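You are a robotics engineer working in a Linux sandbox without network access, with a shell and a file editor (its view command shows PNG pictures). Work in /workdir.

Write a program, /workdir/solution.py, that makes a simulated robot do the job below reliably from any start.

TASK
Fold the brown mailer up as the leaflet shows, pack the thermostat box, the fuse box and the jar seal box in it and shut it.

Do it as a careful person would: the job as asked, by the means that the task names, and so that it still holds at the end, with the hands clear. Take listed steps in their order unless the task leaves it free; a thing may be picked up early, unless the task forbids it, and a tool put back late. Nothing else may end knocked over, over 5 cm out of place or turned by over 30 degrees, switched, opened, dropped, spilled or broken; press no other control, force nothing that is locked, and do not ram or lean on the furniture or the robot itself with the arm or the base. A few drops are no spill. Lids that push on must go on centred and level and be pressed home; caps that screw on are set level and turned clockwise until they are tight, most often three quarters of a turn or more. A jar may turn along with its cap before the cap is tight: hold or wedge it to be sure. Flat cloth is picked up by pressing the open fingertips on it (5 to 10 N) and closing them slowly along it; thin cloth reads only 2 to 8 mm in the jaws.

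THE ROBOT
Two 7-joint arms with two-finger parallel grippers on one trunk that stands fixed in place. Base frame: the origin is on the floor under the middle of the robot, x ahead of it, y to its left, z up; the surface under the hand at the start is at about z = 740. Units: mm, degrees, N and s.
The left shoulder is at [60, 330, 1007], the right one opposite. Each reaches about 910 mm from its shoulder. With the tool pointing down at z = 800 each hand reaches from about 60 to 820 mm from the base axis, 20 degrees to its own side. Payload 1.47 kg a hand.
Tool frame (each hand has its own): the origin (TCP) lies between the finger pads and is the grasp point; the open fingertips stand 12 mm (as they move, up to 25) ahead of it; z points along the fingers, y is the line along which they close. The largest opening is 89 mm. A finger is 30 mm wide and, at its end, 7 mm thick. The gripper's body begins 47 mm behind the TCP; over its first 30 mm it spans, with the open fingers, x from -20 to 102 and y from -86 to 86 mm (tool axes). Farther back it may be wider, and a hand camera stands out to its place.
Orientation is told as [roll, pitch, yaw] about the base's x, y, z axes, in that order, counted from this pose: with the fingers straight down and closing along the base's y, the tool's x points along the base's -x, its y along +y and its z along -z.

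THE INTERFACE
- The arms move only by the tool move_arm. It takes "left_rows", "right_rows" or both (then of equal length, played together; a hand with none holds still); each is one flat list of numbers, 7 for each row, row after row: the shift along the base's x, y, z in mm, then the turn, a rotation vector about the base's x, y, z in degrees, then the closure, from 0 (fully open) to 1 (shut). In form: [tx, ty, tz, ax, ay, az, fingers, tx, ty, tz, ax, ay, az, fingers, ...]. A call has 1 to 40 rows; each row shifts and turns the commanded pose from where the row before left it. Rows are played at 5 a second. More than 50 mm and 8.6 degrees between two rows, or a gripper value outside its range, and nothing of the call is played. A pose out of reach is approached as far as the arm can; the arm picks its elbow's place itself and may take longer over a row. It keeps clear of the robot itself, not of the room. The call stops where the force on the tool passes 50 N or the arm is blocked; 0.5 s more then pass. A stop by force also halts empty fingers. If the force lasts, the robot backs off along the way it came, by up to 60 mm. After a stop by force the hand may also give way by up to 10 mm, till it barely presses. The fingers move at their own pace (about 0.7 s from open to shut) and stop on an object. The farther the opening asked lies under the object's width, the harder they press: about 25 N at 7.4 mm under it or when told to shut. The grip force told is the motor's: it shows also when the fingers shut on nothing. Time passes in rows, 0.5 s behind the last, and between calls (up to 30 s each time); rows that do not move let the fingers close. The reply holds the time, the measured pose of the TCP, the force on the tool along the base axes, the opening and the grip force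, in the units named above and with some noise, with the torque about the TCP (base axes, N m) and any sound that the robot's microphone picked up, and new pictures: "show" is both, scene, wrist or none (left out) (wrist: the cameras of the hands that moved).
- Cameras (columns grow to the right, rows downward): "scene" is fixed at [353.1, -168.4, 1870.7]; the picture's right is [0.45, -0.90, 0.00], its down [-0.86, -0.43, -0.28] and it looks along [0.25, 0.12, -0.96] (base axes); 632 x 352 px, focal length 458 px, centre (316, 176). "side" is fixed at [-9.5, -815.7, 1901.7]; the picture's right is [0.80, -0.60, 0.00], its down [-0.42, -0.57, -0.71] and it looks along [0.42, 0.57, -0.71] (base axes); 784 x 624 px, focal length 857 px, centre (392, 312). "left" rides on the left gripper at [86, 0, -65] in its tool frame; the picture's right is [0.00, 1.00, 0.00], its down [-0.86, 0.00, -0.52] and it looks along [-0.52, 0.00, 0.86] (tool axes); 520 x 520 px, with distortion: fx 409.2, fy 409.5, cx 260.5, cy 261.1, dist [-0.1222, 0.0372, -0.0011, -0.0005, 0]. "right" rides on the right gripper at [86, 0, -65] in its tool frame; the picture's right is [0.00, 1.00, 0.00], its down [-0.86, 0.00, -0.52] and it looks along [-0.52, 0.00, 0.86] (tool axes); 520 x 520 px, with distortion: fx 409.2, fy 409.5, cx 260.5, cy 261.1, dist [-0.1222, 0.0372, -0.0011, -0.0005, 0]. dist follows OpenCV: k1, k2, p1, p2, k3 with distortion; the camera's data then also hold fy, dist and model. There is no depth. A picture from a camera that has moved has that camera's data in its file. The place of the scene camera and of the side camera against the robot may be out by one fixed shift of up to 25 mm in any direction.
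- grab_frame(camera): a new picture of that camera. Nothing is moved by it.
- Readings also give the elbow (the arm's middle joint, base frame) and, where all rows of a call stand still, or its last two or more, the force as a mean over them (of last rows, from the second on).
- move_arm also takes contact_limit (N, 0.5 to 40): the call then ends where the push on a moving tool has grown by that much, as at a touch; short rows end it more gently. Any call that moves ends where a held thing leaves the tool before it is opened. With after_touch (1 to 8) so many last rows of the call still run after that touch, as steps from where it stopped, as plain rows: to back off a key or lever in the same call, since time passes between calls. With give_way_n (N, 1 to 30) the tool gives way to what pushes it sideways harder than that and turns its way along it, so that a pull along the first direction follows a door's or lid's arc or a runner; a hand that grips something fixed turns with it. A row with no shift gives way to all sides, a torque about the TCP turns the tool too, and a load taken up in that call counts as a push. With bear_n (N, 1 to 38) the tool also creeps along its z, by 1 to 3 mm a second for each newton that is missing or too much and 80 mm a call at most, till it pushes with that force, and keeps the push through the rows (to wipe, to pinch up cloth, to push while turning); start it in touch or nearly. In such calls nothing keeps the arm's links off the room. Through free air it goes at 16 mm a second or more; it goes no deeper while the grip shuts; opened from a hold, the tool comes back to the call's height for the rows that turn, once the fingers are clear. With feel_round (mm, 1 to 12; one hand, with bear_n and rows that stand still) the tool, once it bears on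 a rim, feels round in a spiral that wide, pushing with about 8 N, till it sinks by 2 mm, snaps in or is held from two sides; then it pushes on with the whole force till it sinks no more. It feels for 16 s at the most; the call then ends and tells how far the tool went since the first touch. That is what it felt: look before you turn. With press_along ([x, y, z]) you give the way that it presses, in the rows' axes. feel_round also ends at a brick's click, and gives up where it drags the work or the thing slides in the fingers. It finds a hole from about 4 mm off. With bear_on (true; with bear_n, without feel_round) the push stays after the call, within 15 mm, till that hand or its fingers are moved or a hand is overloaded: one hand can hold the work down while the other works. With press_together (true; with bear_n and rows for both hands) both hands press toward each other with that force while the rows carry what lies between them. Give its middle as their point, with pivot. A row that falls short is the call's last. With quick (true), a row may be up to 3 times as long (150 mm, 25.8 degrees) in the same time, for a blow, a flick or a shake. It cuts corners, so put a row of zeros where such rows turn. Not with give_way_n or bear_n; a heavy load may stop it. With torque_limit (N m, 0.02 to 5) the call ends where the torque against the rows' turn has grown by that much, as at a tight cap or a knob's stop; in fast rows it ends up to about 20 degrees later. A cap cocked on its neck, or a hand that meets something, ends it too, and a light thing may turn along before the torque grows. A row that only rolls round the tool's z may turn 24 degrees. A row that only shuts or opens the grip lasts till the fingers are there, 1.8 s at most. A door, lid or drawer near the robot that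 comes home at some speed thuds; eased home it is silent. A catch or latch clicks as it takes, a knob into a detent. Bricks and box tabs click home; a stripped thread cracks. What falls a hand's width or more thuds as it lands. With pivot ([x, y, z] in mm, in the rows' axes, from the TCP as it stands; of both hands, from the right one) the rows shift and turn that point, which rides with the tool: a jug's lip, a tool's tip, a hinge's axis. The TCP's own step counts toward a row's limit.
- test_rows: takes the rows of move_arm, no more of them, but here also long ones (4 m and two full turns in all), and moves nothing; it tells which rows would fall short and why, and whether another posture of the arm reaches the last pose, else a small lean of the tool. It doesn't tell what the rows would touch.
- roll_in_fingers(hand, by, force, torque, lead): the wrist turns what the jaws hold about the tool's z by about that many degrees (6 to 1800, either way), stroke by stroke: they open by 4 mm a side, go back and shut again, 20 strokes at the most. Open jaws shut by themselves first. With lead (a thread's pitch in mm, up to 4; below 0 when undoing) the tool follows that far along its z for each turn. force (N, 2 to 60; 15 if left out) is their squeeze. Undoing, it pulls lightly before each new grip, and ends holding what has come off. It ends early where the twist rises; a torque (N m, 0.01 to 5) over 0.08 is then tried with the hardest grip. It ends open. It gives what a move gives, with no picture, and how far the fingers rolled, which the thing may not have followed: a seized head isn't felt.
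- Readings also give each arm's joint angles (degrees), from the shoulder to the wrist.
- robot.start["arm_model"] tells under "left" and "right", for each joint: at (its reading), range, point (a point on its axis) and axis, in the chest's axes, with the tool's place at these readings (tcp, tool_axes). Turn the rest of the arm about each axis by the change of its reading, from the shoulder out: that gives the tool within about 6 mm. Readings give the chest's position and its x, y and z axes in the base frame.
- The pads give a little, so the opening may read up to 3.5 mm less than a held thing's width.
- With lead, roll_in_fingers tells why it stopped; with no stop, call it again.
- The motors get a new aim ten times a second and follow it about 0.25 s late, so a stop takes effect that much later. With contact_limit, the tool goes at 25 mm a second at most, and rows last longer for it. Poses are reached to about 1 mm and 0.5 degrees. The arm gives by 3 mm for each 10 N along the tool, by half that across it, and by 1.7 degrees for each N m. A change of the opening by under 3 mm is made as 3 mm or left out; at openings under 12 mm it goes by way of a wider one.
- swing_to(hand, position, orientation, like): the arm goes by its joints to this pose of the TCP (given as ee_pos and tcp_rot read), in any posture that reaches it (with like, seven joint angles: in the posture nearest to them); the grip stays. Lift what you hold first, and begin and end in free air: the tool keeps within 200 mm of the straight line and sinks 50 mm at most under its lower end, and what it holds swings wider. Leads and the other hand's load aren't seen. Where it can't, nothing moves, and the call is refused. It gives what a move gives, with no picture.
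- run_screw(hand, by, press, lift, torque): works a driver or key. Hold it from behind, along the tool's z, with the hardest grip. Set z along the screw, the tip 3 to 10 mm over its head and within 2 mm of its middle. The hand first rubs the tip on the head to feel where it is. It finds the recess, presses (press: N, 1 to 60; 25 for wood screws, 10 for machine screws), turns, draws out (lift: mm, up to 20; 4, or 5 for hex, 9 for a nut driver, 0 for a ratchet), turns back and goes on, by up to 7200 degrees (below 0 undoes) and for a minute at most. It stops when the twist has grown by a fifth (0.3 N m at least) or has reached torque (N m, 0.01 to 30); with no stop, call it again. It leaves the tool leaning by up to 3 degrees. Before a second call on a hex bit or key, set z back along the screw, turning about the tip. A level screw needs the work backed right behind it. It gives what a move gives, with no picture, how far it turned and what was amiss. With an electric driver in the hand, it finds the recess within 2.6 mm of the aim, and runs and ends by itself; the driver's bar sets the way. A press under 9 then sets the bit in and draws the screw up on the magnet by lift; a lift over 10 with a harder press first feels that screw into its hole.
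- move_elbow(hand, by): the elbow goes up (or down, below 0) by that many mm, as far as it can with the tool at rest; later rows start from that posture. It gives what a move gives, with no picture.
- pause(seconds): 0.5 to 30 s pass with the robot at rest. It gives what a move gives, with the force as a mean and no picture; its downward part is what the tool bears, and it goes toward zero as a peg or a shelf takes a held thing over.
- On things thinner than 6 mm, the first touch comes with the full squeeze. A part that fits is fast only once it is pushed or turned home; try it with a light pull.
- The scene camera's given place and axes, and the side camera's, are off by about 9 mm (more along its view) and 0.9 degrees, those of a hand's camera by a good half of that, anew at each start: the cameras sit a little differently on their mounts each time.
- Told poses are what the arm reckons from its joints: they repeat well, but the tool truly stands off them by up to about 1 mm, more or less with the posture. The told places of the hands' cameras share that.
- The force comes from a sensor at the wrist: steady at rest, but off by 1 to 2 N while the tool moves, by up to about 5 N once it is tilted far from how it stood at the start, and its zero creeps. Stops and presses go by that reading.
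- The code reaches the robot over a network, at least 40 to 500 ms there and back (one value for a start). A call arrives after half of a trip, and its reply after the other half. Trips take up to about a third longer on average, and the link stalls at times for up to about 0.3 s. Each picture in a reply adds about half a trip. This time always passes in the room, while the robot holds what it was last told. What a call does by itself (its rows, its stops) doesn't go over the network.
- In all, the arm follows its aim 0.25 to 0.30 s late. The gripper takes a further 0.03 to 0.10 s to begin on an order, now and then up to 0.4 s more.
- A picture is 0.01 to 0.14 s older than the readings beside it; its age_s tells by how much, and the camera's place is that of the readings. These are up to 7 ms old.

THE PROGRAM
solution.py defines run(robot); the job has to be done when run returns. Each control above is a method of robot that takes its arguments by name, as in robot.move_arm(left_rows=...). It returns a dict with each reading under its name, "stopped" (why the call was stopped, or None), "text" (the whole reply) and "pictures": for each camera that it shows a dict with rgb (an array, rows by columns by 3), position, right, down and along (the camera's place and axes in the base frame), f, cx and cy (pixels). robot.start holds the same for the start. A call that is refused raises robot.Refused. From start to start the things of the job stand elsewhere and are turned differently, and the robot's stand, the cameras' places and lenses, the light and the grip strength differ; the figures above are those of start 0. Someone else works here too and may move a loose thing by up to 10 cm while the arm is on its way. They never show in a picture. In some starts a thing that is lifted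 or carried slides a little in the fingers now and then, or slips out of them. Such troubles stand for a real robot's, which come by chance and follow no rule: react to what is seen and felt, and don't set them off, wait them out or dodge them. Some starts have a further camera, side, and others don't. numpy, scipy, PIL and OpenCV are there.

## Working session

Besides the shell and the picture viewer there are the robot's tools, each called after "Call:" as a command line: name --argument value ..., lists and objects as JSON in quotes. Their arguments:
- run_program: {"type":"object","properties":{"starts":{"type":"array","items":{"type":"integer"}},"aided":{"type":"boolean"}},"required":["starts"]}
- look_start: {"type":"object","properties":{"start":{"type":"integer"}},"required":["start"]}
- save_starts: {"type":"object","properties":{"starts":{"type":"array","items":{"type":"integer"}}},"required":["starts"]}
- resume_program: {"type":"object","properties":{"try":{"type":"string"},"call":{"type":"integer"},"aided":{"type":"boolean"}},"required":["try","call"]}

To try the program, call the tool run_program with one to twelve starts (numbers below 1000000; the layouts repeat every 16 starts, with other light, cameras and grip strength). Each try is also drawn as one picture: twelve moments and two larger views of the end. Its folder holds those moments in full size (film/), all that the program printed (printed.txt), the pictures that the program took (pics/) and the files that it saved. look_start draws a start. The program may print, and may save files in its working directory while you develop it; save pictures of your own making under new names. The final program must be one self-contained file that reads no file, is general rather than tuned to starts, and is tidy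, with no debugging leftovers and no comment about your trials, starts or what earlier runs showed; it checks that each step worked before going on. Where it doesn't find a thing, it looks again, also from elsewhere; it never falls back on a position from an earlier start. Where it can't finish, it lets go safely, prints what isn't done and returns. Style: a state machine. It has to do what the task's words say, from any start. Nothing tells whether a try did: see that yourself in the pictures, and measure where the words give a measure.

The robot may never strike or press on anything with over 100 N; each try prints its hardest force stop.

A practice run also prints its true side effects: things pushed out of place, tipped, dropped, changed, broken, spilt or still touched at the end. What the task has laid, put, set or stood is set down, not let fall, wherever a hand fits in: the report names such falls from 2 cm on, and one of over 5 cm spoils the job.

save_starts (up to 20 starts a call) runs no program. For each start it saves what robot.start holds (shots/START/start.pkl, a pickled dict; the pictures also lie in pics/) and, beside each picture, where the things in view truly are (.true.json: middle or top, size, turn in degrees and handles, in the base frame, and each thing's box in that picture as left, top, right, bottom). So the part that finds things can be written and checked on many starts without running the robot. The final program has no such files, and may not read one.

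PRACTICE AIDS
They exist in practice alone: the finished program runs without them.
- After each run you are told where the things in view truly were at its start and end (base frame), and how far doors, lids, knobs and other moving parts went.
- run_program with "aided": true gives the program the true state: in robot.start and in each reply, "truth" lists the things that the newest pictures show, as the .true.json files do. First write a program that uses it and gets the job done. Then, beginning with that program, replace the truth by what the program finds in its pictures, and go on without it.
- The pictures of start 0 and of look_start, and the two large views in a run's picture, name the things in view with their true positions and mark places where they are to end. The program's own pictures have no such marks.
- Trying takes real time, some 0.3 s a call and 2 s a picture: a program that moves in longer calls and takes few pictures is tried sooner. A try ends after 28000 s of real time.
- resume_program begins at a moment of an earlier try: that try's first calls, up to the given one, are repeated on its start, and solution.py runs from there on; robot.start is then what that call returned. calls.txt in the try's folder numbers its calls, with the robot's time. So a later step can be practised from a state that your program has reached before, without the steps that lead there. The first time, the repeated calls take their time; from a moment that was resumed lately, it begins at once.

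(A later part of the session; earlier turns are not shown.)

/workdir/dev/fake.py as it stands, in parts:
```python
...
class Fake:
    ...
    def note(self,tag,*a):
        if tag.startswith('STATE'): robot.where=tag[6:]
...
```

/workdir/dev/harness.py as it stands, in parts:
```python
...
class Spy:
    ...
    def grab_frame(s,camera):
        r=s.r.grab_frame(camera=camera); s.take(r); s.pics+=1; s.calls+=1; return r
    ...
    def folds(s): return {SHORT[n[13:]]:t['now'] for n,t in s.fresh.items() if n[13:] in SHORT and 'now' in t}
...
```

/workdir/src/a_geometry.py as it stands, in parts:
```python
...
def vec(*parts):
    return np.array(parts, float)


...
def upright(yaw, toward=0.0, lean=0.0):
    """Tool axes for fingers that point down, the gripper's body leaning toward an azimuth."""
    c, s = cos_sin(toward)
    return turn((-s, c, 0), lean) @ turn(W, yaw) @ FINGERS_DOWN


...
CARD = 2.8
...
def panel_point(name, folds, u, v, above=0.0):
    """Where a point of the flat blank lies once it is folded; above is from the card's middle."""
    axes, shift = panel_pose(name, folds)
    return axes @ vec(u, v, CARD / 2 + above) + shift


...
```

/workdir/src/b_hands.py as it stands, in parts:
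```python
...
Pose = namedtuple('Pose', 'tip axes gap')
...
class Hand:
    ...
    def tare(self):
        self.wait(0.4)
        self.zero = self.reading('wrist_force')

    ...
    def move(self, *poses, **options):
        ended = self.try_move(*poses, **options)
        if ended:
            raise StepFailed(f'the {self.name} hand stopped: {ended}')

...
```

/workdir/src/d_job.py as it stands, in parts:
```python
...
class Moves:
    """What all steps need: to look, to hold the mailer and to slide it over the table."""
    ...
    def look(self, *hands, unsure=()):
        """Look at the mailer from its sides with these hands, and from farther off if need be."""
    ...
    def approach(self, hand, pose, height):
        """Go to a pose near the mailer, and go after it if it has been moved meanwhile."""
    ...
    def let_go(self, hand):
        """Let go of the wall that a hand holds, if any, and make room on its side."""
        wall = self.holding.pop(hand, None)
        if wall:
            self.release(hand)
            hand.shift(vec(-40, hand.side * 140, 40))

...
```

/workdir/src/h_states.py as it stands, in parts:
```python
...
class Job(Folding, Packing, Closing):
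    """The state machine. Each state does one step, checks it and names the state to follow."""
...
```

Call:
run_program --starts '[7,9,10,11,14,15]' --aided true

```text
start 7: the program ran to its end; ended at 1011 s after 510 calls; force stops 1, the hardest at 50 N; side effects: none; picture: runs/086_start7/film.png
truly, at the start (base frame, mm): brown mailer middle [547.0, 150.0, 741.0], turned -108.0 degrees; thermostat box middle [725.0, -253.0, 758.0], turned -118.0 degrees; brown mailer inside top [551.0, 149.0, 743.0], turned -108.0 degrees; fuse box middle [654.0, -216.0, 758.0], turned -118.0 degrees; jar seal box middle [584.0, -178.0, 758.0], turned -118.0 degrees; brown mailer right front ear middle [440.0, 68.0, 741.0], turned to -0.0 degrees (shut 90.0, open 0.0); brown mailer front wall middle [473.0, 175.0, 741.0], turned to 0.0 degrees (shut 90.0, open 0.0); brown mailer right outer wall middle [509.0, 34.0, 741.0], turned to -0.0 degrees (shut 90.0, open 0.0); brown mailer right wall top middle [499.0, 3.0, 741.0], turned to -0.0 degrees (shut 90.0, open 0.0); brown mailer right inner wall middle [489.0, -27.0, 741.0], turned to -0.0 degrees (shut 90.0, open 0.0); brown mailer left front ear middle [509.0, 280.0, 741.0], turned to -0.0 degrees (shut 90.0, open 0.0); brown mailer right back ear middle [585.0, 21.0, 741.0], turned to 0.0 degrees (shut 90.0, open 0.0); brown mailer back wall middle [621.0, 126.0, 741.0], turned to -0.0 degrees (shut 90.0, open 0.0); brown mailer left outer wall middle [585.0, 267.0, 741.0], turned to -0.0 degrees (shut 90.0, open 0.0); brown mailer left wall top middle [595.0, 298.0, 741.0], turned to -0.0 degrees (shut 90.0, open 0.0); brown mailer left back ear middle [654.0, 232.0, 741.0], turned to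 0.0 degrees (shut 90.0, open 0.0)
truly, at the end (base frame, mm): brown mailer middle [536.0, 111.0, 741.0], turned -89.0 degrees; thermostat box middle [536.0, 119.0, 751.0], turned -179.0 degrees; brown mailer inside top [540.0, 112.0, 743.0], turned -89.0 degrees; fuse box middle [537.0, 161.0, 751.0], turned 180.0 degrees; jar seal box middle [538.0, 68.0, 751.0], turned -179.0 degrees; brown mailer right wall top middle [538.0, 21.0, 799.0], turned to 93.0 degrees (shut 90.0, open 0.0); brown mailer left wall top middle [534.0, 202.0, 799.0], turned to 92.4 degrees (shut 90.0, open 0.0); brown mailer right front ear middle [510.0, 21.0, 769.0], turned to 89.4 degrees (shut 90.0, open 0.0); brown mailer right outer wall middle [538.0, 18.0, 771.0], turned to 89.5 degrees (shut 90.0, open 0.0); brown mailer right lid wing middle [539.0, 29.0, 777.0], turned to 88.9 degrees (shut 90.0, open 0.0); brown mailer right inner wall middle [538.0, 25.0, 771.0], turned to 86.3 degrees (shut 90.0, open 0.0); brown mailer left outer wall middle [534.0, 205.0, 771.0], turned to 89.5 degrees (shut 90.0, open 0.0); brown mailer left lid wing middle [535.0, 194.0, 777.0], turned to 88.9 degrees (shut 90.0, open 0.0); brown mailer right back ear middle [565.0, 22.0, 769.0], turned to 89.4 degrees (shut 90.0, open 0.0); brown mailer left back ear middle [561.0, 202.0, 769.0], turned to 89.4 degrees (shut 90.0, open 0.0); brown mailer left inner wall middle [534.0, 198.0, 771.0], turned to 86.9 degrees (shut 90.0, open 0.0)
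truly, parts that move: brown mailer right front ear turns from 90 (shut) to 0 (open) degrees: -0 at the start, -37.9 to 157.9 on the way, 89.4 at the end; brown mailer front wall turns from 90 (shut) to 0 (open) degrees: 0 at the start, 0 to 149.7 on the way, 89.2 at the end; brown mailer right outer wall turns from 90 (shut) to 0 (open) degrees: -0 at the start, -0.5 to 90.4 on the way, 89.5 at the end; brown mailer right wall top turns from 90 (shut) to 0 (open) degrees: -0 at the start, -0.1 to 98.8 on the way, 93 at the end; brown mailer right inner wall turns from 90 (shut) to 0 (open) degrees: -0 at the start, -0 to 108.3 on the way, 86.3 at the end; brown mailer left front ear turns from 90 (shut) to 0 (open) degrees: -0 at the start, -37.9 to 153.6 on the way, 89.4 at the end; brown mailer right back ear turns from 90 (shut) to 0 (open) degrees: 0 at the start, -37.4 to 153.2 on the way, 89.4 at the end; brown mailer back wall turns from 90 (shut) to 0 (open) degrees: -0 at the start, -0 to 92.9 on the way, 91.2 at the end
front wall: the right hand stopped: stopped in row 32 (left hand): the force on the tool passed its limit at 50 N (the readings are from after the stop); the commanded pose is now the measured one
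shut: the lid does not stay shut
The mailer is folded, packed and shut.

start 9: the program ran to its end; ended at 1007 s after 484 calls; force stops 2, the hardest at 56 N; side effects: none; picture: runs/086_start9/film.png
truly, at the start (base frame, mm): brown mailer middle [571.0, 224.0, 741.0], turned -92.0 degrees; thermostat box middle [732.0, 11.0, 758.0], turned -13.0 degrees; brown mailer inside top [575.0, 224.0, 743.0], turned -92.0 degrees; fuse box middle [714.0, -67.0, 758.0], turned -13.0 degrees; jar seal box middle [696.0, -145.0, 758.0], turned -13.0 degrees; brown mailer right inner wall middle [565.0, 38.0, 741.0], turned to -0.0 degrees (shut 90.0, open 0.0); brown mailer front wall middle [493.0, 226.0, 741.0], turned to 0.0 degrees (shut 90.0, open 0.0); brown mailer right wall top middle [566.0, 69.0, 741.0], turned to -0.0 degrees (shut 90.0, open 0.0); brown mailer right front ear middle [491.0, 115.0, 741.0], turned to -0.0 degrees (shut 90.0, open 0.0); brown mailer left front ear middle [498.0, 337.0, 741.0], turned to -0.0 degrees (shut 90.0, open 0.0); brown mailer right outer wall middle [567.0, 101.0, 741.0], turned to -0.0 degrees (shut 90.0, open 0.0); spares order board middle [713.0, -71.0, 745.0], turned -13.0 degrees; brown mailer left outer wall middle [575.0, 346.0, 741.0], turned to -0.0 degrees (shut 90.0, open 0.0); blue plug middle [580.0, -389.0, 746.0], turned 90.0 degrees; brown mailer left wall top middle [576.0, 379.0, 741.0], turned to -0.0 degrees (shut 90.0, open 0.0); brown mailer back wall middle [649.0, 221.0, 741.0], turned to -0.0 degrees (shut 90.0, open 0.0)
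truly, at the end (base frame, mm): brown mailer middle [539.0, 111.0, 741.0], turned -96.0 degrees; thermostat box middle [543.0, 114.0, 751.0], turned -5.0 degrees; brown mailer inside top [543.0, 110.0, 743.0], turned -96.0 degrees; fuse box middle [546.0, 157.0, 751.0], turned -5.0 degrees; jar seal box middle [538.0, 65.0, 751.0], turned -4.0 degrees; brown mailer right wall top middle [530.0, 21.0, 799.0], turned to 91.7 degrees (shut 90.0, open 0.0); brown mailer left wall top middle [548.0, 200.0, 799.0], turned to 92.7 degrees (shut 90.0, open 0.0); brown mailer right front ear middle [502.0, 24.0, 769.0], turned to 89.4 degrees (shut 90.0, open 0.0); brown mailer right outer wall middle [529.0, 18.0, 771.0], turned to 89.5 degrees (shut 90.0, open 0.0); brown mailer right lid wing middle [532.0, 29.0, 776.0], turned to 88.9 degrees (shut 90.0, open 0.0); brown mailer right inner wall middle [530.0, 25.0, 771.0], turned to 87.6 degrees (shut 90.0, open 0.0); brown mailer left outer wall middle [549.0, 204.0, 771.0], turned to 89.5 degrees (shut 90.0, open 0.0); brown mailer left lid wing middle [549.0, 192.0, 776.0], turned to 89.6 degrees (shut 90.0, open 0.0); brown mailer left back ear middle [575.0, 198.0, 769.0], turned to 89.4 degrees (shut 90.0, open 0.0); brown mailer left inner wall middle [548.0, 197.0, 771.0], turned to 86.6 degrees (shut 90.0, open 0.0); brown mailer right back ear middle [557.0, 18.0, 769.0], turned to 89.4 degrees (shut 90.0, open 0.0)
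truly, parts that move: brown mailer right inner wall turns from 90 (shut) to 0 (open) degrees: -0 at the start, -0 to 111.3 on the way, 87.6 at the end; brown mailer front wall turns from 90 (shut) to 0 (open) degrees: 0 at the start, 0 to 150.8 on the way, 89.1 at the end; brown mailer right wall top turns from 90 (shut) to 0 (open) degrees: -0 at the start, -0.3 to 98.7 on the way, 91.7 at the end; brown mailer right front ear turns from 90 (shut) to 0 (open) degrees: -0 at the start, -42.2 to 153.4 on the way, 89.4 at the end; brown mailer left front ear turns from 90 (shut) to 0 (open) degrees: -0 at the start, -42.2 to 156.2 on the way, 89.4 at the end; brown mailer right outer wall turns from 90 (shut) to 0 (open) degrees: -0 at the start, -1.1 to 90.4 on the way, 89.5 at the end; brown mailer left outer wall turns from 90 (shut) to 0 (open) degrees: -0 at the start, -0 to 90.4 on the way, 89.5 at the end; brown mailer left wall top turns from 90 (shut) to 0 (open) degrees: -0 at the start, -0 to 94.1 on the way, 92.7 at the end
right ears: the right hand stopped: stopped in row 11 (right hand): the force on the tool passed its limit at 50 N (the readings are from after the stop); the commanded pose is now the measured one
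right ears: the right hand stopped: stopped in row 11 (right hand): the force on the tool passed its limit at 56 N (the readings are from after the stop); the commanded pose is now the measured one
pack: no small box can be taken
    REACH #416 right hand out of reach, approached as far as the arm can: row 16 (row 16: the arm would meet the other arm; short by 12.0 mm and 4.0 degrees) [484.3   1.7 877.3] [ 73.5  24.3 -21.2 111
left wing: the right hand stopped: out of reach
The mailer is folded, packed and shut.

start 10: the program ran to its end; ended at 1175 s after 480 calls; force stops 0; side effects: none; picture: runs/086_start10/film.png
truly, at the start (base frame, mm): brown mailer middle [573.0, 187.0, 741.0], turned -118.0 degrees; thermostat box middle [686.0, -239.0, 758.0], turned -166.0 degrees; brown mailer inside top [577.0, 185.0, 743.0], turned -118.0 degrees; fuse box middle [667.0, -162.0, 758.0], turned -166.0 degrees; jar seal box middle [647.0, -84.0, 758.0], turned -166.0 degrees; brown mailer right front ear middle [454.0, 123.0, 741.0], turned to -0.0 degrees (shut 90.0, open 0.0); brown mailer front wall middle [504.0, 223.0, 741.0], turned to 0.0 degrees (shut 90.0, open 0.0); brown mailer right outer wall middle [516.0, 78.0, 741.0], turned to -0.0 degrees (shut 90.0, open 0.0); brown mailer right wall top middle [502.0, 49.0, 741.0], turned to -0.0 degrees (shut 90.0, open 0.0); brown mailer right inner wall middle [487.0, 21.0, 741.0], turned to -0.0 degrees (shut 90.0, open 0.0); brown mailer right back ear middle [590.0, 53.0, 741.0], turned to 0.0 degrees (shut 90.0, open 0.0); brown mailer back wall middle [642.0, 150.0, 741.0], turned to -0.0 degrees (shut 90.0, open 0.0); brown mailer left front ear middle [557.0, 321.0, 741.0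], turned to -0.0 degrees (shut 90.0, open 0.0); brown mailer left outer wall middle [630.0, 295.0, 741.0], turned to -0.0 degrees (shut 90.0, open 0.0); brown mailer right lid wing middle [662.0, 24.0, 741.0], turned to 0.0 degrees (shut 90.0, open 0.0); brown mailer left wall top middle [645.0, 324.0, 741.0], turned to -0.0 degrees (shut 90.0, open 0.0)
truly, at the end (base frame, mm): brown mailer middle [555.0, 122.0, 741.0], turned -86.0 degrees; thermostat box middle [557.0, 133.0, 751.0], turned -177.0 degrees; brown mailer inside top [559.0, 122.0, 743.0], turned -86.0 degrees; fuse box middle [554.0, 169.0, 751.0], turned -177.0 degrees; jar seal box middle [558.0, 82.0, 751.0], turned -176.0 degrees; brown mailer right wall top middle [561.0, 32.0, 799.0], turned to 92.5 degrees (shut 90.0, open 0.0); brown mailer left wall top middle [550.0, 212.0, 799.0], turned to 92.7 degrees (shut 90.0, open 0.0); brown mailer right front ear middle [533.0, 30.0, 769.0], turned to 89.4 degrees (shut 90.0, open 0.0); brown mailer right outer wall middle [561.0, 29.0, 771.0], turned to 89.5 degrees (shut 90.0, open 0.0); brown mailer right lid wing middle [562.0, 40.0, 776.0], turned to 88.9 degrees (shut 90.0, open 0.0); brown mailer right inner wall middle [561.0, 36.0, 771.0], turned to 86.8 degrees (shut 90.0, open 0.0); brown mailer left outer wall middle [549.0, 215.0, 771.0], turned to 89.5 degrees (shut 90.0, open 0.0); brown mailer left lid wing middle [551.0, 204.0, 776.0], turned to 88.9 degrees (shut 90.0, open 0.0); brown mailer left back ear middle [577.0, 214.0, 769.0], turned to 89.4 degrees (shut 90.0, open 0.0); brown mailer left inner wall middle [550.0, 208.0, 771.0], turned to 86.6 degrees (shut 90.0, open 0.0); brown mailer right back ear middle [588.0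, 34.0, 769.0], turned to 89.4 degrees (shut 90.0, open 0.0)
truly, parts that move: brown mailer right front ear turns from 90 (shut) to 0 (open) degrees: -0 at the start, -32.6 to 156 on the way, 89.4 at the end; brown mailer front wall turns from 90 (shut) to 0 (open) degrees: 0 at the start, 0 to 148.4 on the way, 89.1 at the end; brown mailer right outer wall turns from 90 (shut) to 0 (open) degrees: -0 at the start, -0.4 to 90.4 on the way, 89.5 at the end; brown mailer right wall top turns from 90 (shut) to 0 (open) degrees: -0 at the start, -0.1 to 98.7 on the way, 92.5 at the end; brown mailer right inner wall turns from 90 (shut) to 0 (open) degrees: -0 at the start, -0 to 110.4 on the way, 86.8 at the end; brown mailer right back ear turns from 90 (shut) to 0 (open) degrees: 0 at the start, -55.9 to 148.1 on the way, 89.4 at the end; brown mailer back wall turns from 90 (shut) to 0 (open) degrees: -0 at the start, -0.1 to 94.5 on the way, 91.3 at the end; brown mailer left front ear turns from 90 (shut) to 0 (open) degrees: -0 at the start, -32.6 to 155.4 on the way, 89.4 at the end
left side: the inner wall does not lie against the outer one
The mailer is folded, packed and shut.

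start 11: the program ran to its end; ended at 1078 s after 530 calls; force stops 0; side effects: parcel on the floor; picture: runs/086_start11/film.png
truly, at the start (base frame, mm): brown mailer middle [570.0, 276.0, 741.0], turned -52.0 degrees; thermostat box middle [720.0, -125.0, 758.0], turned -104.0 degrees; brown mailer inside top [573.0, 279.0, 743.0], turned -52.0 degrees; fuse box middle [643.0, -105.0, 758.0], turned -104.0 degrees; jar seal box middle [565.0, -86.0, 758.0], turned -104.0 degrees; brown mailer left front ear middle [441.0, 316.0, 741.0], turned to -0.0 degrees (shut 90.0, open 0.0); brown mailer front wall middle [509.0, 228.0, 741.0], turned to 0.0 degrees (shut 90.0, open 0.0); brown mailer left outer wall middle [494.0, 372.0, 741.0], turned to -0.0 degrees (shut 90.0, open 0.0); brown mailer left wall top middle [474.0, 397.0, 741.0], turned to -0.0 degrees (shut 90.0, open 0.0); brown mailer right front ear middle [580.0, 142.0, 741.0], turned to -0.0 degrees (shut 90.0, open 0.0); brown mailer left inner wall middle [454.0, 422.0, 741.0], turned to -0.0 degrees (shut 90.0, open 0.0); brown mailer left back ear middle [561.0, 411.0, 741.0], turned to 0.0 degrees (shut 90.0, open 0.0); brown mailer back wall middle [631.0, 325.0, 741.0], turned to -0.0 degrees (shut 90.0, open 0.0); brown mailer right outer wall middle [646.0, 180.0, 741.0], turned to -0.0 degrees (shut 90.0, open 0.0); brown mailer right wall top middle [667.0, 155.0, 741.0], turned to -0.0 degrees (shut 90.0, open 0.0); brown mailer right back ear middle [699.0, 237.0, 741.0], turned to 0.0 degrees (shut 90.0, open 0.0)
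truly, at the end (base frame, mm): brown mailer middle [446.0, 187.0, 1.0], turned -70.0 degrees; thermostat box middle [450.0, 215.0, 11.0], turned -106.0 degrees; fuse box middle [423.0, 209.0, 23.0], turned -164.0 degrees; jar seal box middle [461.0, 128.0, 11.0], turned -160.0 degrees; yellow plug middle [580.0, -516.0, 746.0], turned 90.0 degrees; yellow plug middle [580.0, -474.0, 746.0], turned 90.0 degrees; blue plug middle [580.0, -431.0, 746.0], turned 90.0 degrees; blue plug middle [580.0, -389.0, 746.0], turned 90.0 degrees; yellow lead middle [669.0, -495.0, 743.0]; machine base middle [651.0, -700.0, 763.0], turned -90.0 degrees; blue lead middle [669.0, -410.0, 743.0]
truly, parts that move: brown mailer left front ear turns from 90 (shut) to 0 (open) degrees: -0 at the start, -27.5 to 160 on the way, 89.4 at the end; brown mailer front wall turns from 90 (shut) to 0 (open) degrees: 0 at the start, 0 to 146.6 on the way, 89.7 at the end; brown mailer left outer wall turns from 90 (shut) to 0 (open) degrees: -0 at the start, -0 to 90.4 on the way, 89.5 at the end; brown mailer left wall top turns from 90 (shut) to 0 (open) degrees: -0 at the start, -0.1 to 98.6 on the way, 92.9 at the end; brown mailer right front ear turns from 90 (shut) to 0 (open) degrees: -0 at the start, -27.5 to 154.4 on the way, 89.4 at the end; brown mailer left inner wall turns from 90 (shut) to 0 (open) degrees: -0 at the start, -0 to 105.7 on the way, 86.4 at the end; brown mailer left back ear turns from 90 (shut) to 0 (open) degrees: 0 at the start, -76.9 to 154.7 on the way, 89.4 at the end; brown mailer back wall turns from 90 (shut) to 0 (open) degrees: -0 at the start, -0 to 94.8 on the way, 90 at the end
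shut: the lid does not go down
shut: the lid does not go down
shut: the lid does not go down
    LOST p128 slr [450.1 118.4  -1.8] err [  4.1 -68.6 -21.8] 0.19 TK=90 LID=90
    LOST p131 slr [450.1 118.4  -1.8] err [  4.1 -68.6 -21.8] 0.28 TK=90 LID=90
shut: the mailer was not recognised
Not done: shut and the steps after it.

start 14: the program ran to its end; ended at 976 s after 446 calls; force stops 0; side effects: none; picture: runs/086_start14/film.png
truly, at the start (base frame, mm): brown mailer middle [555.0, 188.0, 741.0], turned -104.0 degrees; thermostat box middle [668.0, -215.0, 758.0], turned -140.0 degrees; brown mailer inside top [559.0, 187.0, 743.0], turned -104.0 degrees; fuse box middle [617.0, -154.0, 758.0], turned -140.0 degrees; jar seal box middle [565.0, -93.0, 758.0], turned -140.0 degrees; brown mailer front wall middle [480.0, 207.0, 741.0], turned to 0.0 degrees (shut 90.0, open 0.0); brown mailer right front ear middle [454.0, 99.0, 741.0], turned to -0.0 degrees (shut 90.0, open 0.0); brown mailer left front ear middle [508.0, 314.0, 741.0], turned to -0.0 degrees (shut 90.0, open 0.0); machine base middle [651.0, -700.0, 763.0], turned -90.0 degrees; yellow plug middle [580.0, -516.0, 746.0], turned 90.0 degrees; brown mailer right outer wall middle [525.0, 69.0, 741.0], turned to -0.0 degrees (shut 90.0, open 0.0); brown mailer left outer wall middle [585.0, 306.0, 741.0], turned to -0.0 degrees (shut 90.0, open 0.0); yellow plug middle [580.0, -474.0, 746.0], turned 90.0 degrees; brown mailer right wall top middle [517.0, 38.0, 741.0], turned to -0.0 degrees (shut 90.0, open 0.0); red plug middle [580.0, -884.0, 746.0], turned 90.0 degrees; brown mailer left wall top middle [593.0, 338.0, 741.0], turned to -0.0 degrees (shut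 90.0, open 0.0)
truly, at the end (base frame, mm): brown mailer middle [552.0, 131.0, 741.0], turned -89.0 degrees; thermostat box middle [553.0, 136.0, 751.0], turned -179.0 degrees; brown mailer inside top [556.0, 131.0, 743.0], turned -89.0 degrees; fuse box middle [551.0, 179.0, 751.0], turned 179.0 degrees; jar seal box middle [554.0, 88.0, 751.0], turned -179.0 degrees; brown mailer right wall top middle [552.0, 40.0, 799.0], turned to 93.0 degrees (shut 90.0, open 0.0); brown mailer left wall top middle [551.0, 221.0, 799.0], turned to 92.8 degrees (shut 90.0, open 0.0); brown mailer right outer wall middle [552.0, 37.0, 771.0], turned to 89.5 degrees (shut 90.0, open 0.0); brown mailer right front ear middle [524.0, 40.0, 769.0], turned to 89.4 degrees (shut 90.0, open 0.0); brown mailer right lid wing middle [554.0, 48.0, 776.0], turned to 88.9 degrees (shut 90.0, open 0.0); brown mailer right inner wall middle [552.0, 44.0, 771.0], turned to 86.3 degrees (shut 90.0, open 0.0); brown mailer left outer wall middle [551.0, 224.0, 771.0], turned to 89.5 degrees (shut 90.0, open 0.0); brown mailer left lid wing middle [552.0, 213.0, 776.0], turned to 88.9 degrees (shut 90.0, open 0.0); brown mailer right back ear middle [579.0, 41.0, 769.0], turned to 89.4 degrees (shut 90.0, open 0.0); brown mailer left inner wall middle [551.0, 217.0, 771.0], turned to 86.5 degrees (shut 90.0, open 0.0); brown mailer left back ear middle [578.0, 221.0, 769.0], turned to 89.4 degrees (shut 90.0, open 0.0)
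truly, parts that move: brown mailer front wall turns from 90 (shut) to 0 (open) degrees: 0 at the start, 0 to 149.5 on the way, 89.1 at the end; brown mailer right front ear turns from 90 (shut) to 0 (open) degrees: -0 at the start, -37.2 to 157.3 on the way, 89.4 at the end; brown mailer left front ear turns from 90 (shut) to 0 (open) degrees: -0 at the start, -37.2 to 154.2 on the way, 89.4 at the end; brown mailer right outer wall turns from 90 (shut) to 0 (open) degrees: -0 at the start, -0.9 to 90.4 on the way, 89.5 at the end; brown mailer left outer wall turns from 90 (shut) to 0 (open) degrees: -0 at the start, -0 to 90.4 on the way, 89.5 at the end; brown mailer right wall top turns from 90 (shut) to 0 (open) degrees: -0 at the start, -0.1 to 99 on the way, 93 at the end; brown mailer left wall top turns from 90 (shut) to 0 (open) degrees: -0 at the start, -0.1 to 96 on the way, 92.8 at the end; brown mailer back wall turns from 90 (shut) to 0 (open) degrees: -0 at the start, -0 to 93.1 on the way, 91.3 at the end
    REACH #382 right hand out of reach, approached as far as the arm can: row 18 (row 18: the arm would meet the other arm; short by 4.0 mm and 1.0 degrees) [510.4  37.8 853.1] [-63.8 -59.9 108.  121.
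left wing: the right hand stopped: out of reach
    REACH #384 right hand out of reach, approached as far as the arm can: row 2 (row 2: the arm would meet the other arm; short by 14.0 mm and 0.0 degrees) [503.   37.5 861.1] [-62.1 -57.9 107.1 123.5
The mailer is folded, packed and shut.

start 15: the program ran to its end; ended at 902 s after 435 calls; force stops 0; side effects: none; picture: runs/086_start15/film.png
truly, at the start (base frame, mm): brown mailer middle [599.0, 123.0, 741.0], turned -101.0 degrees; thermostat box middle [612.0, -210.0, 758.0], turned 39.0 degrees; brown mailer inside top [603.0, 122.0, 743.0], turned -101.0 degrees; fuse box middle [662.0, -273.0, 758.0], turned 39.0 degrees; jar seal box middle [713.0, -335.0, 758.0], turned 39.0 degrees; spares order board middle [666.0, -277.0, 745.0], turned 39.0 degrees; brown mailer front wall middle [523.0, 137.0, 741.0], turned to 0.0 degrees (shut 90.0, open 0.0); brown mailer left front ear middle [545.0, 246.0, 741.0], turned to -0.0 degrees (shut 90.0, open 0.0); blue plug middle [630.0, -539.0, 746.0], turned 90.0 degrees; brown mailer right front ear middle [503.0, 28.0, 741.0], turned to -0.0 degrees (shut 90.0, open 0.0); brown mailer right inner wall middle [564.0, -60.0, 741.0], turned to -0.0 degrees (shut 90.0, open 0.0); blue plug middle [630.0, -581.0, 746.0], turned 90.0 degrees; brown mailer left outer wall middle [622.0, 243.0, 741.0], turned to -0.0 degrees (shut 90.0, open 0.0); brown mailer right wall top middle [570.0, -29.0, 741.0], turned to -0.0 degrees (shut 90.0, open 0.0); brown mailer right outer wall middle [576.0, 2.0, 741.0], turned to -0.0 degrees (shut 90.0, open 0.0); brown mailer left wall top middle [628.0, 275.0, 741.0], turned to -0.0 degrees (shut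 90.0, open 0.0)
truly, at the end (base frame, mm): brown mailer middle [553.0, 117.0, 741.0], turned -88.0 degrees; thermostat box middle [556.0, 116.0, 751.0], turned 3.0 degrees; brown mailer inside top [557.0, 118.0, 743.0], turned -88.0 degrees; fuse box middle [553.0, 161.0, 751.0], turned 2.0 degrees; jar seal box middle [555.0, 75.0, 751.0], turned 2.0 degrees; brown mailer right wall top middle [555.0, 27.0, 799.0], turned to 92.6 degrees (shut 90.0, open 0.0); brown mailer left wall top middle [550.0, 208.0, 799.0], turned to 92.9 degrees (shut 90.0, open 0.0); brown mailer right outer wall middle [555.0, 24.0, 771.0], turned to 89.5 degrees (shut 90.0, open 0.0); brown mailer right front ear middle [527.0, 27.0, 769.0], turned to 89.4 degrees (shut 90.0, open 0.0); brown mailer right lid wing middle [556.0, 35.0, 776.0], turned to 88.9 degrees (shut 90.0, open 0.0); brown mailer right inner wall middle [555.0, 31.0, 771.0], turned to 86.6 degrees (shut 90.0, open 0.0); brown mailer left outer wall middle [550.0, 211.0, 771.0], turned to 89.5 degrees (shut 90.0, open 0.0); brown mailer left lid wing middle [552.0, 200.0, 776.0], turned to 88.9 degrees (shut 90.0, open 0.0); brown mailer left back ear middle [577.0, 208.0, 769.0], turned to 89.4 degrees (shut 90.0, open 0.0); brown mailer left inner wall middle [550.0, 204.0, 771.0], turned to 86.4 degrees (shut 90.0, open 0.0); brown mailer right back ear middle [582.0, 28.0, 769.0], turned to 89.4 degrees (shut 90.0, open 0.0)
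truly, parts that move: brown mailer front wall turns from 90 (shut) to 0 (open) degrees: 0 at the start, 0 to 147.4 on the way, 89.1 at the end; brown mailer left front ear turns from 90 (shut) to 0 (open) degrees: -0 at the start, -28.9 to 156.4 on the way, 89.4 at the end; brown mailer right front ear turns from 90 (shut) to 0 (open) degrees: -0 at the start, -28.9 to 158.6 on the way, 89.4 at the end; brown mailer right inner wall turns from 90 (shut) to 0 (open) degrees: -0 at the start, -0 to 107.8 on the way, 86.6 at the end; brown mailer left outer wall turns from 90 (shut) to 0 (open) degrees: -0 at the start, -0 to 90.4 on the way, 89.5 at the end; brown mailer right wall top turns from 90 (shut) to 0 (open) degrees: -0 at the start, -0.1 to 99 on the way, 92.6 at the end; brown mailer right outer wall turns from 90 (shut) to 0 (open) degrees: -0 at the start, -0.6 to 90.4 on the way, 89.5 at the end; brown mailer left wall top turns from 90 (shut) to 0 (open) degrees: -0 at the start, -0 to 94.6 on the way, 92.9 at the end
The mailer is folded, packed and shut.
```

```bash
cd /workdir && cp -r src src_ok5; sed -n '/STATE tuck/,$p' runs/086_start11/full.txt | cut -c1-200 | head -60; cat dev/show2.sh
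```

```text
STATE tuck t=700 #353 
    see p85 sl [569.1 118.8   2.1] err [-2.9 -2.2 -0.9] 0.98 
pinch t=711 #359 l [-6.5 90.3 45. ] F [-0.2 -0.2  0. ] gap 9.7 
    see p87 sr [566.7 118.4   1.6] err [-3.3 -0.6 -0.4] 0.93 
pinch t=727 #365 r [ 51.2 -55.8 180.4] F [-0.2 -0.2  0.4] gap 2.9 
    see p89 sr [566.9 118.1   1.6] err [-4.1 -0.9 -0.4] 0.96 TK=61
STATE right_wing t=742 #372 
    see p91 sr [567.  118.1   1.6] err [-4.  -0.9 -0.4] 0.97 
wing squeezed t=760 #380 r [ 46.3 -55.6 113.1] F [1.2 1.4 0.5] gap 7.6 
    see p93 sr [566.8 117.7   1.6] err [-4.2 -1.3 -0.4] 0.98 wR=84
STATE left_wing t=766 #385 
    see p95 sr [571.  116.2   1.6] err [ 0.  -2.8 -0.4] 0.96 wR=85/89
pinch t=777 #391 r [ -6.  -89.1  44.6] F [-0.5  2.1  0.7] gap 10.1 
    SWING left t=786 [  1.9 -41.  -26.7 154.8  -6.1  25.1 -18.1] -> [  1.6 -41.1 -26.5 155.   -5.5  25.  -18.7] [-0.4  0.   0. ] None
    SWING left t=796 [ -13.9   30.7  -35.6   87.9   63.6  115.3 -133.9] -> [ -13.3   31.   -36.5   87.9   64.   115.7 -133.8] [ 0.2 -0.3  0.3] None
    see p97 sl [573.  115.6   0.8] err [ 1.  -1.4 -0.2] 0.92 wR=85/89
wing squeezed t=815 #408 l [ 45.6  56.1 112.9] F [ 0.5 -2.3 -0.7] gap 11.2 
    see p99 sl [571.8 116.2   0.8] err [-0.2 -0.8 -0.2] 0.90 wR=84/89 wL=90
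STATE shut t=820 #413 
    SWING right t=832 [ 15.  -37.3  -2.1 155.2 -21.7  24.1  28.3] -> [ 14.8 -37.2  -1.6 154.9 -21.2  24.4  28.2] [0.  1.  0.7] None
    SWING right t=841 [ -14.3  -12.1    1.4  139.1   74.    69.5 -122.2] -> [ -12.8  -12.1    0.1  139.    73.7   69.  -121.8] [0.9 0.  0.2] None
    see p101 slr [569.8 116.    0.4] err [-2.2 -1.  -0.6] 0.88 wR=83/89
    see p104 sl [569.  114.8   0.2] err [-3.  -2.2 -0.8] 0.96 wR=83/89
tuck squeezed t=854 #431 l [ 45.9   0.  128. ] F [-0.  -0.1 -1.4] gap 43.1 
66 t=862 #433 l [-8.8 -1.3 92.1] F [ 0.1  3.3 21.7] gap 50.4 
      true ([547.0, 116.0, 741.0], 1.0) B=91 F=90 LI=86 LID=22 LT=93 RI=87 RO=90 RT=93 TK=87 wL=88 wR=89
lid pressed t=868 #437 l [-30.9   0.   86.7] F [ 2.3  1.4 14.5] gap 63.3 
      true ([523.0, 116.0, 741.0], 1.0) B=91 F=90 LI=86 LID=6 LT=93 RI=87 RT=93 TK=87 eRB=89 wL=87 wR=89
shut: the lid does not go down
STATE shut t=889 #445 
    see p108 slr [510.3 117.4  -0.2] err [-2.7  0.4 -0.2] 0.88 TK=64 LID=11 wR=84/89
    see p111 slr [510.  116.7  -0.2] err [-3.  -0.3 -0.2] 0.90 wR=84/89
    see p114 sl [509.1 116.5  -0.4] err [-3.9 -0.5 -0.4] 0.91 LID=8/5 wR=84/89
tuck squeezed t=919 #461 l [ 36.1  -0.1 126.8] F [-0.2 -0.4 -1.4] gap 43.1 
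66 t=927 #463 l [-7.4 -2.9 95.6] F [ 1.4  5.  24.8] gap 50.4 
      true ([492.0, 117.0, 741.0], 0.0) B=91 F=90 LI=86 LID=23 LT=93 RI=87 RO=90 RT=93 TK=80 wL=87 wR=89
lid pressed t=934 #467 l [-31.2  -2.2  86.7] F [ 1.4  1.4 15.3] gap 65.2 
      true ([465.0, 117.0, 741.0], 0.0) B=91 F=90 LI=86 LID=7 LT=93 RI=87 RT=93 TK=85 eRB=89 wL=87 wR=89
shut: the lid does not go down
STATE shut t=955 #476 
    see p118 slr [452.5 118.3  -1.5] err [-3.5  0.3 -0.5] 0.85 TK=60 LID=11/6 eLB=83/89 wR=83/89
    see p121 slr [452.2 118.1  -1.6] err [-3.8  0.1 -0.6] 0.91 eLF=84/89 wR=83/89
    see p124 sl [450.1 118.4  -1.8] err [-5.9  0.4 -0.8] 0.96 F=94/90 wR=83/89
tuck squeezed t=986 #492 l [ 34.4   0.9 125.5] F [-0.2 -0.2 -1.2] gap 42.4 
66 t=993 #494 l [-7.4 -1.3 94.5] F [ 3.   5.  25.9] gap 50.7 
      true ([434.0, 118.0, 741.0], -2.0) B=91 F=90 LI=86 LID=24 LO=90 LT=93 RI=87 RT=92 TK=78 wL=87 wR=89
lid pressed t=1001 #498 l [-31.8  -1.5  85. ] F [ 1.6  0.  16.1] gap 65.5 
      true ([413.0, 117.0, 740.0], -2.0) B=91 F=90 LI=86 LID=12 LT=93 RI=87 RT=92 TK=93 eLB=89 wL=87 wR=89
shut: the lid does not go down
    SWING left t=1023 [  2.9 -13.3 -30.2 123.3  -7.6  68.5  66.4] -> [  3.9 -13.6 -31.1 123.5  -8.1  68.4  66.7] [-0.1  0.8  0.2] None
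STATE shut t=1023 #508 ['heard: thud, thud, thud']
    LOST p128 slr [450.1 118.4  -1.8] err [  4.1 -68.6 -21.8] 0.19 TK=90 LID=90
    LOST p131 slr [450.1 118.4  -1.8] err [  4.1 -68.6 -21.8] 0.28 TK=90 LID=90
shut: the mailer was not recognised
Not done: shut and the steps after it.
#!/bin/bash
grep -v SWING runs/$1/full.txt | tr '\n' '\r' | sed 's/\r      true/ ||/g' | tr '\r' '\n' | sed 's/\.0\b//g' | cut -c1-${2:-190}
```

```bash
cd /workdir && for d in runs/086_* runs/085_start8 runs/085_start12 runs/082_start{1,3,6}; do echo $d; grep -A3 "tuck squeezed" $d/full.txt | grep -E "squeezed|true" | sed -E 's/ (B|F|LI|LT|RI|RO|RT|LO|e..)=[0-9]+//g' | tr '\n' ' ' | cut -c1-330; echo; grep -B4 "tuck squeezed" $d/full.txt | grep -E "see" | tail -1|cut -c1-100;  grep -A14 "STATE tuck" $d/full.txt | grep -o "TK=[0-9/]*" | head -1; done; ls runs/086_start11/pics | sed -n '100,106p'
```

```text
runs/086_start10
tuck squeezed t=1148 #467 l [ 45.7  -0.5 127.1] F [-0.4 -0.2 -0.4] gap 15.7        true ([575.0, 124.0, 741.0], 4.0) LID=63 TK=117 wL=89 wR=88 

    see p110 sl [569.3 125.7   3.6] err [-1.7  1.7  0.6] 0.96 
TK=64
runs/086_start11
tuck squeezed t=854 #431 l [ 45.9   0.  128. ] F [-0.  -0.1 -1.4] gap 43.1        true ([547.0, 116.0, 741.0], 1.0) LID=22 TK=87 wL=88 wR=89 tuck squeezed t=919 #461 l [ 36.1  -0.1 126.8] F [-0.2 -0.4 -1.4] gap 43.1        true ([492.0, 117.0, 741.0], 0.0) LID=23 TK=80 wL=87 wR=89 tuck squeezed t=986 #492 l [ 34.4   0.9 125.5] F

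    see p124 sl [450.1 118.4  -1.8] err [-5.9  0.4 -0.8] 0.96 F=94/90 wR=83/89
TK=61
runs/086_start14
tuck squeezed t=953 #433 l [ 46.8   0.3 127.2] F [ 0.   0.2 -1. ] gap 16.3        true ([570.0, 131.0, 741.0], 1.0) LID=62 TK=120 wL=88 wR=88 

    see p103 sl [567.4 132.8   1.6] err [-0.6  1.8 -0.4] 0.99 wL=90/86
TK=63
runs/086_start15
tuck squeezed t=879 #422 l [ 43.6  -0.3 127.3] F [-0.4 -2.  -0.9] gap 15.1        true ([576.0, 118.0, 741.0], 2.0) LID=64 TK=109 wL=88 wR=88 

    see p100 sl [569.2 118.    2.1] err [-1.8  0.   0.1] 0.99 
TK=61
runs/086_start7
tuck squeezed t=938 #473 l [ 41.5   0.1 128.3] F [-1.1 -0.1  1.6] gap 15.1        true ([573.0, 114.0, 741.0], 2.0) LID=63 TK=119 wL=88 wR=88 

    see p108 sl [569.5 115.3   2. ] err [-2.5  0.3 -0. ] 0.95 
TK=62
runs/086_start9
tuck squeezed t=987 #472 l [ 41.4   0.3 127. ] F [ 0.2  0.8 -0.2] gap 15.1        true ([556.0, 109.0, 741.0], -6.0) LID=61 TK=123 wL=90 wR=88 

    see p117 sl [555.7 109.   -5.8] err [1.7 0.  0.2] 0.95 wR=108/87
TK=63
runs/085_start8
tuck squeezed t=839 #382 l [ 41.8   0.4 127.8] F [-0.6 -0.2 -0.9] gap 15.9        true ([574.0, 115.0, 741.0], 3.0) LID=62 TK=112 wL=88 wR=88 

    see p96 sl [566.9 115.5   3. ] err [-1.1  1.5  0. ] 0.97 
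TK=64
runs/085_start12
tuck squeezed t=899 #412 l [ 44.7  -0.3 127.6] F [-1.3  0.3 -0.8] gap 15.7        true ([571.0, 121.0, 741.0], 2.0) LID=61 TK=120 wL=88 wR=88 

    see p108 sl [569.7 120.8   2.7] err [ 0.7  0.8 -0.3] 0.93 eLB=84/89 LT=94/90 LI=85/89
TK=63
runs/082_start1
tuck squeezed t=974 #432 l [ 44.7   0.4 127.8] F [ 0.6  0.2 -0.5] gap 14.4        true ([573.0, 114.0, 741.0], 3.0) LID=63 TK=114 wL=88 wR=88 

    see p104 sl [568.1 113.    3.4] err [ 0.1 -0.   0.4] 0.98 eRB=82/89
TK=63
runs/082_start3
tuck squeezed t=854 #373 l [ 45.7   0.2 127.3] F [-0.1  0.4 -0.3] gap 15.6        true ([606.0, 114.0, 741.0], 4.0) LID=62 TK=120 wL=88 wR=88 

    see p94 sl [603.9 114.1   4.2] err [-1.1  0.1  0.2] 0.87 LT=94/81 LI=85/98
TK=63
runs/082_start6
tuck squeezed t=759 #371 l [ 46.4   0.2 128.6] F [0.1 0.5 0.2] gap 16.5        true ([580.0, 113.0, 741.0], 2.0) LID=67 TK=106 wL=88 wR=88 

    see p94 sl [569.6 112.8   2. ] err [-1.4 -0.2 -0. ] 0.94 eRB=84/89
TK=62
228_scene.png
229_left.json
229_left.png
233_scene.json
233_scene.png
234_left.json
234_left.png
```

```bash
cd /workdir && cat dev/tile.py | head -30; ls runs/086_start11/pics/*.png | tail -32 | xargs -n1 basename | tr '\n' ' '
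```

```text
import sys,cv2,numpy as np,glob
# usage: tile.py out cols size files...  (optional crop=x0,y0,x1,y1)
out,cols,size=sys.argv[1],int(sys.argv[2]),int(sys.argv[3]); crop=None; ims=[]
for f in sys.argv[4:]:
    if f.startswith('crop='): crop=[int(x) for x in f[5:].split(',')] if f[5:] else None; continue
    im=cv2.imread(f)
    if crop: im=im[crop[1]:crop[3],crop[0]:crop[2]]
    im=cv2.resize(im,(size,int(size*im.shape[0]/im.shape[1])),interpolation=cv2.INTER_CUBIC if size>im.shape[1] else cv2.INTER_AREA)
    cv2.putText(im,f.split('/')[-1][:-4],(3,14),0,0.5,(0,255,255),1); ims.append(im)
h=max(i.shape[0] for i in ims); ims=[np.pad(i,((0,h-i.shape[0]),(0,0),(0,0))) for i in ims]
while len(ims)%cols: ims.append(np.zeros_like(ims[0]))
cv2.imwrite(out,np.vstack([np.hstack(ims[i:i+cols]) for i in range(0,len(ims),cols)]))
459_left.png 460_right.png 462_scene.png 463_left.png 469_scene.png 473_scene.png 483_scene.png 484_left.png 485_right.png 488_scene.png 489_left.png 490_right.png 492_scene.png 493_left.png 499_scene.png 503_scene.png 514_scene.png 515_left.png 516_right.png 519_scene.png 520_left.png 521_right.png 523_scene.png 524_left.png 530_scene.png 534_scene.png 546_scene.png 547_left.png 548_right.png 551_scene.png 552_left.png 553_right.png 
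```

```bash
cd /workdir && P=runs/086_start11/pics; python3 dev/tile.py /tmp/a.png 3 480 $P/459_left.png $P/460_right.png $P/463_left.png $P/484_left.png $P/485_right.png $P/493_left.png
```

```text
(no output)
```

View /tmp/a.png

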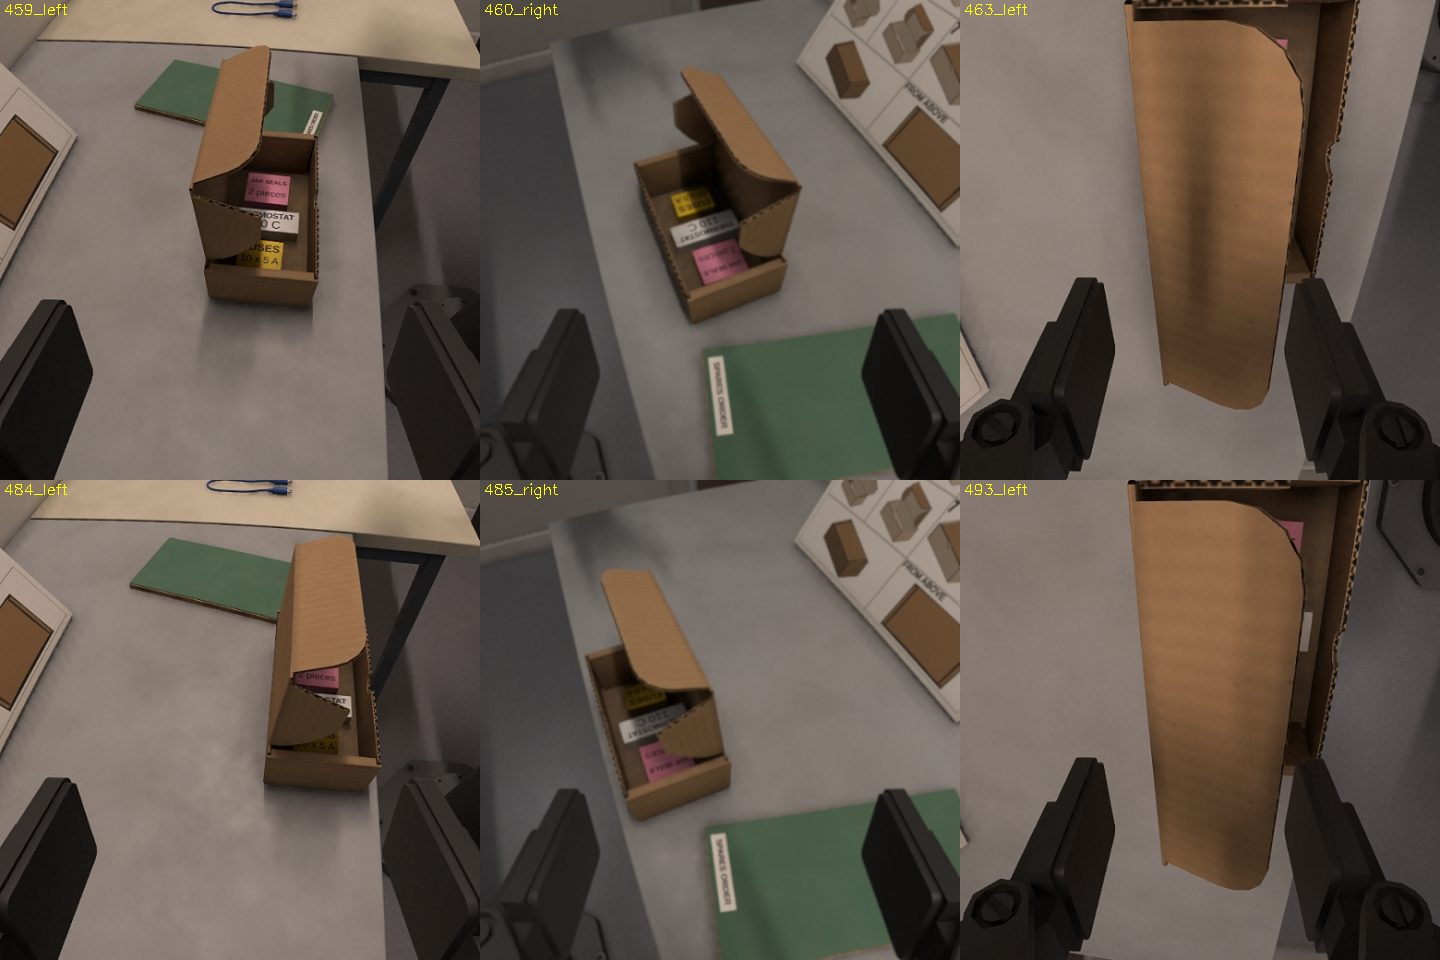

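```bash
cd /workdir; cat dev/exp.py | head -30; cat build.sh
```

```text
_s=Job.left_side
def f(s):
    try: _s(s)
    except StepFailed as e: print('exp:',e)
    return 'done'
Job.left_side=f
#!/bin/bash
# usage: [EXP=file] build.sh [final | RUN STATE [nth]]   -> solution.py
cd /workdir
if [ "$1" = final ]; then cat src/[a-h]_*.py | grep -v '# DEV' > solution.py
else cat src/[a-h]_*.py dev/harness.py $EXP > solution.py
python3 - "$@" >> solution.py <<'PY'
import sys,pickle,glob
if len(sys.argv)<3: print('RESUME=None')
else:
    d=glob.glob(f'/workdir/runs/{sys.argv[1]}*')[0]; f=glob.glob(d+'/**/log.pkl',recursive=True)[0]
    e=[e for e in pickle.load(open(f,'rb')) if e[0]=='state' and e[1]==sys.argv[2]][int(sys.argv[3]) if len(sys.argv)>3 else 0]
    print('RESUME=',repr(pickle.dumps(e))); print('resume',d,'after move',e[2],file=sys.stderr)
PY
fi
python3 -c "import ast;ast.parse(open('/workdir/solution.py').read())"
```

```bash
cd /workdir && cat > dev/exp.py <<'E'
VERBOSE=True
def f(s):
    s.let_go(s.right); s.look(s.left,s.right); hand=s.left
    def at(front,below,gap=54.):
        p=panel_point('lid',{'back':90,'lid':0},202.5-below,0,-CARD/2)
        return Pose(p+vec(-front+gap/2,0,0),upright(90),gap)
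    s.approach(hand,at(43,-36),230)
    for front in (43,38,33,28):
        hand.move(at(front,-36)); hand.tare()
        for below in (5,18,30,42):
            hand.move(at(front,below),step=6,hold=1); s.note(f'{front} {below}',hand,('left',))
        hand.move(at(front,-36),step=10)
    return 'done'
Job.shut=f
_n=Moves.note
def n(self,tag,hand=None,show=False):
    if not show: return _n(self,tag,hand)
    spy=self.rig.robot; spy.fresh={}; [spy.grab_frame(c) for c in ('scene','left')]; m=spy.fresh.get('brown mailer'); t=spy.folds()
    print(tag,'F',hand.force,'gap',hand.opening,m and m['centre'][:2],{k:round(t[k]) for k in ('B','LID','TK') if k in t})
Moves.note=n
E
EXP=dev/exp.py ./build.sh 086_start11 shut; grep -n -m3 -B1 -A1 "^41[0-9]\b\|^44[0-9]\b" runs/086_start11/calls.txt | cut -c1-120; head -3 runs/086_start11/calls.txt | cut -c1-150
```

```text
409-409 815.9 s move_arm
410:410 818.1 s move_arm
411:411 820.4 s move_arm
412:412 820.4 s grab_frame
413-413 820.5 s grab_frame
1 0.1 s grab_frame
2 3.5 s move_arm
3 3.6 s grab_frameresume /workdir/runs/086_start11 after move 413
```

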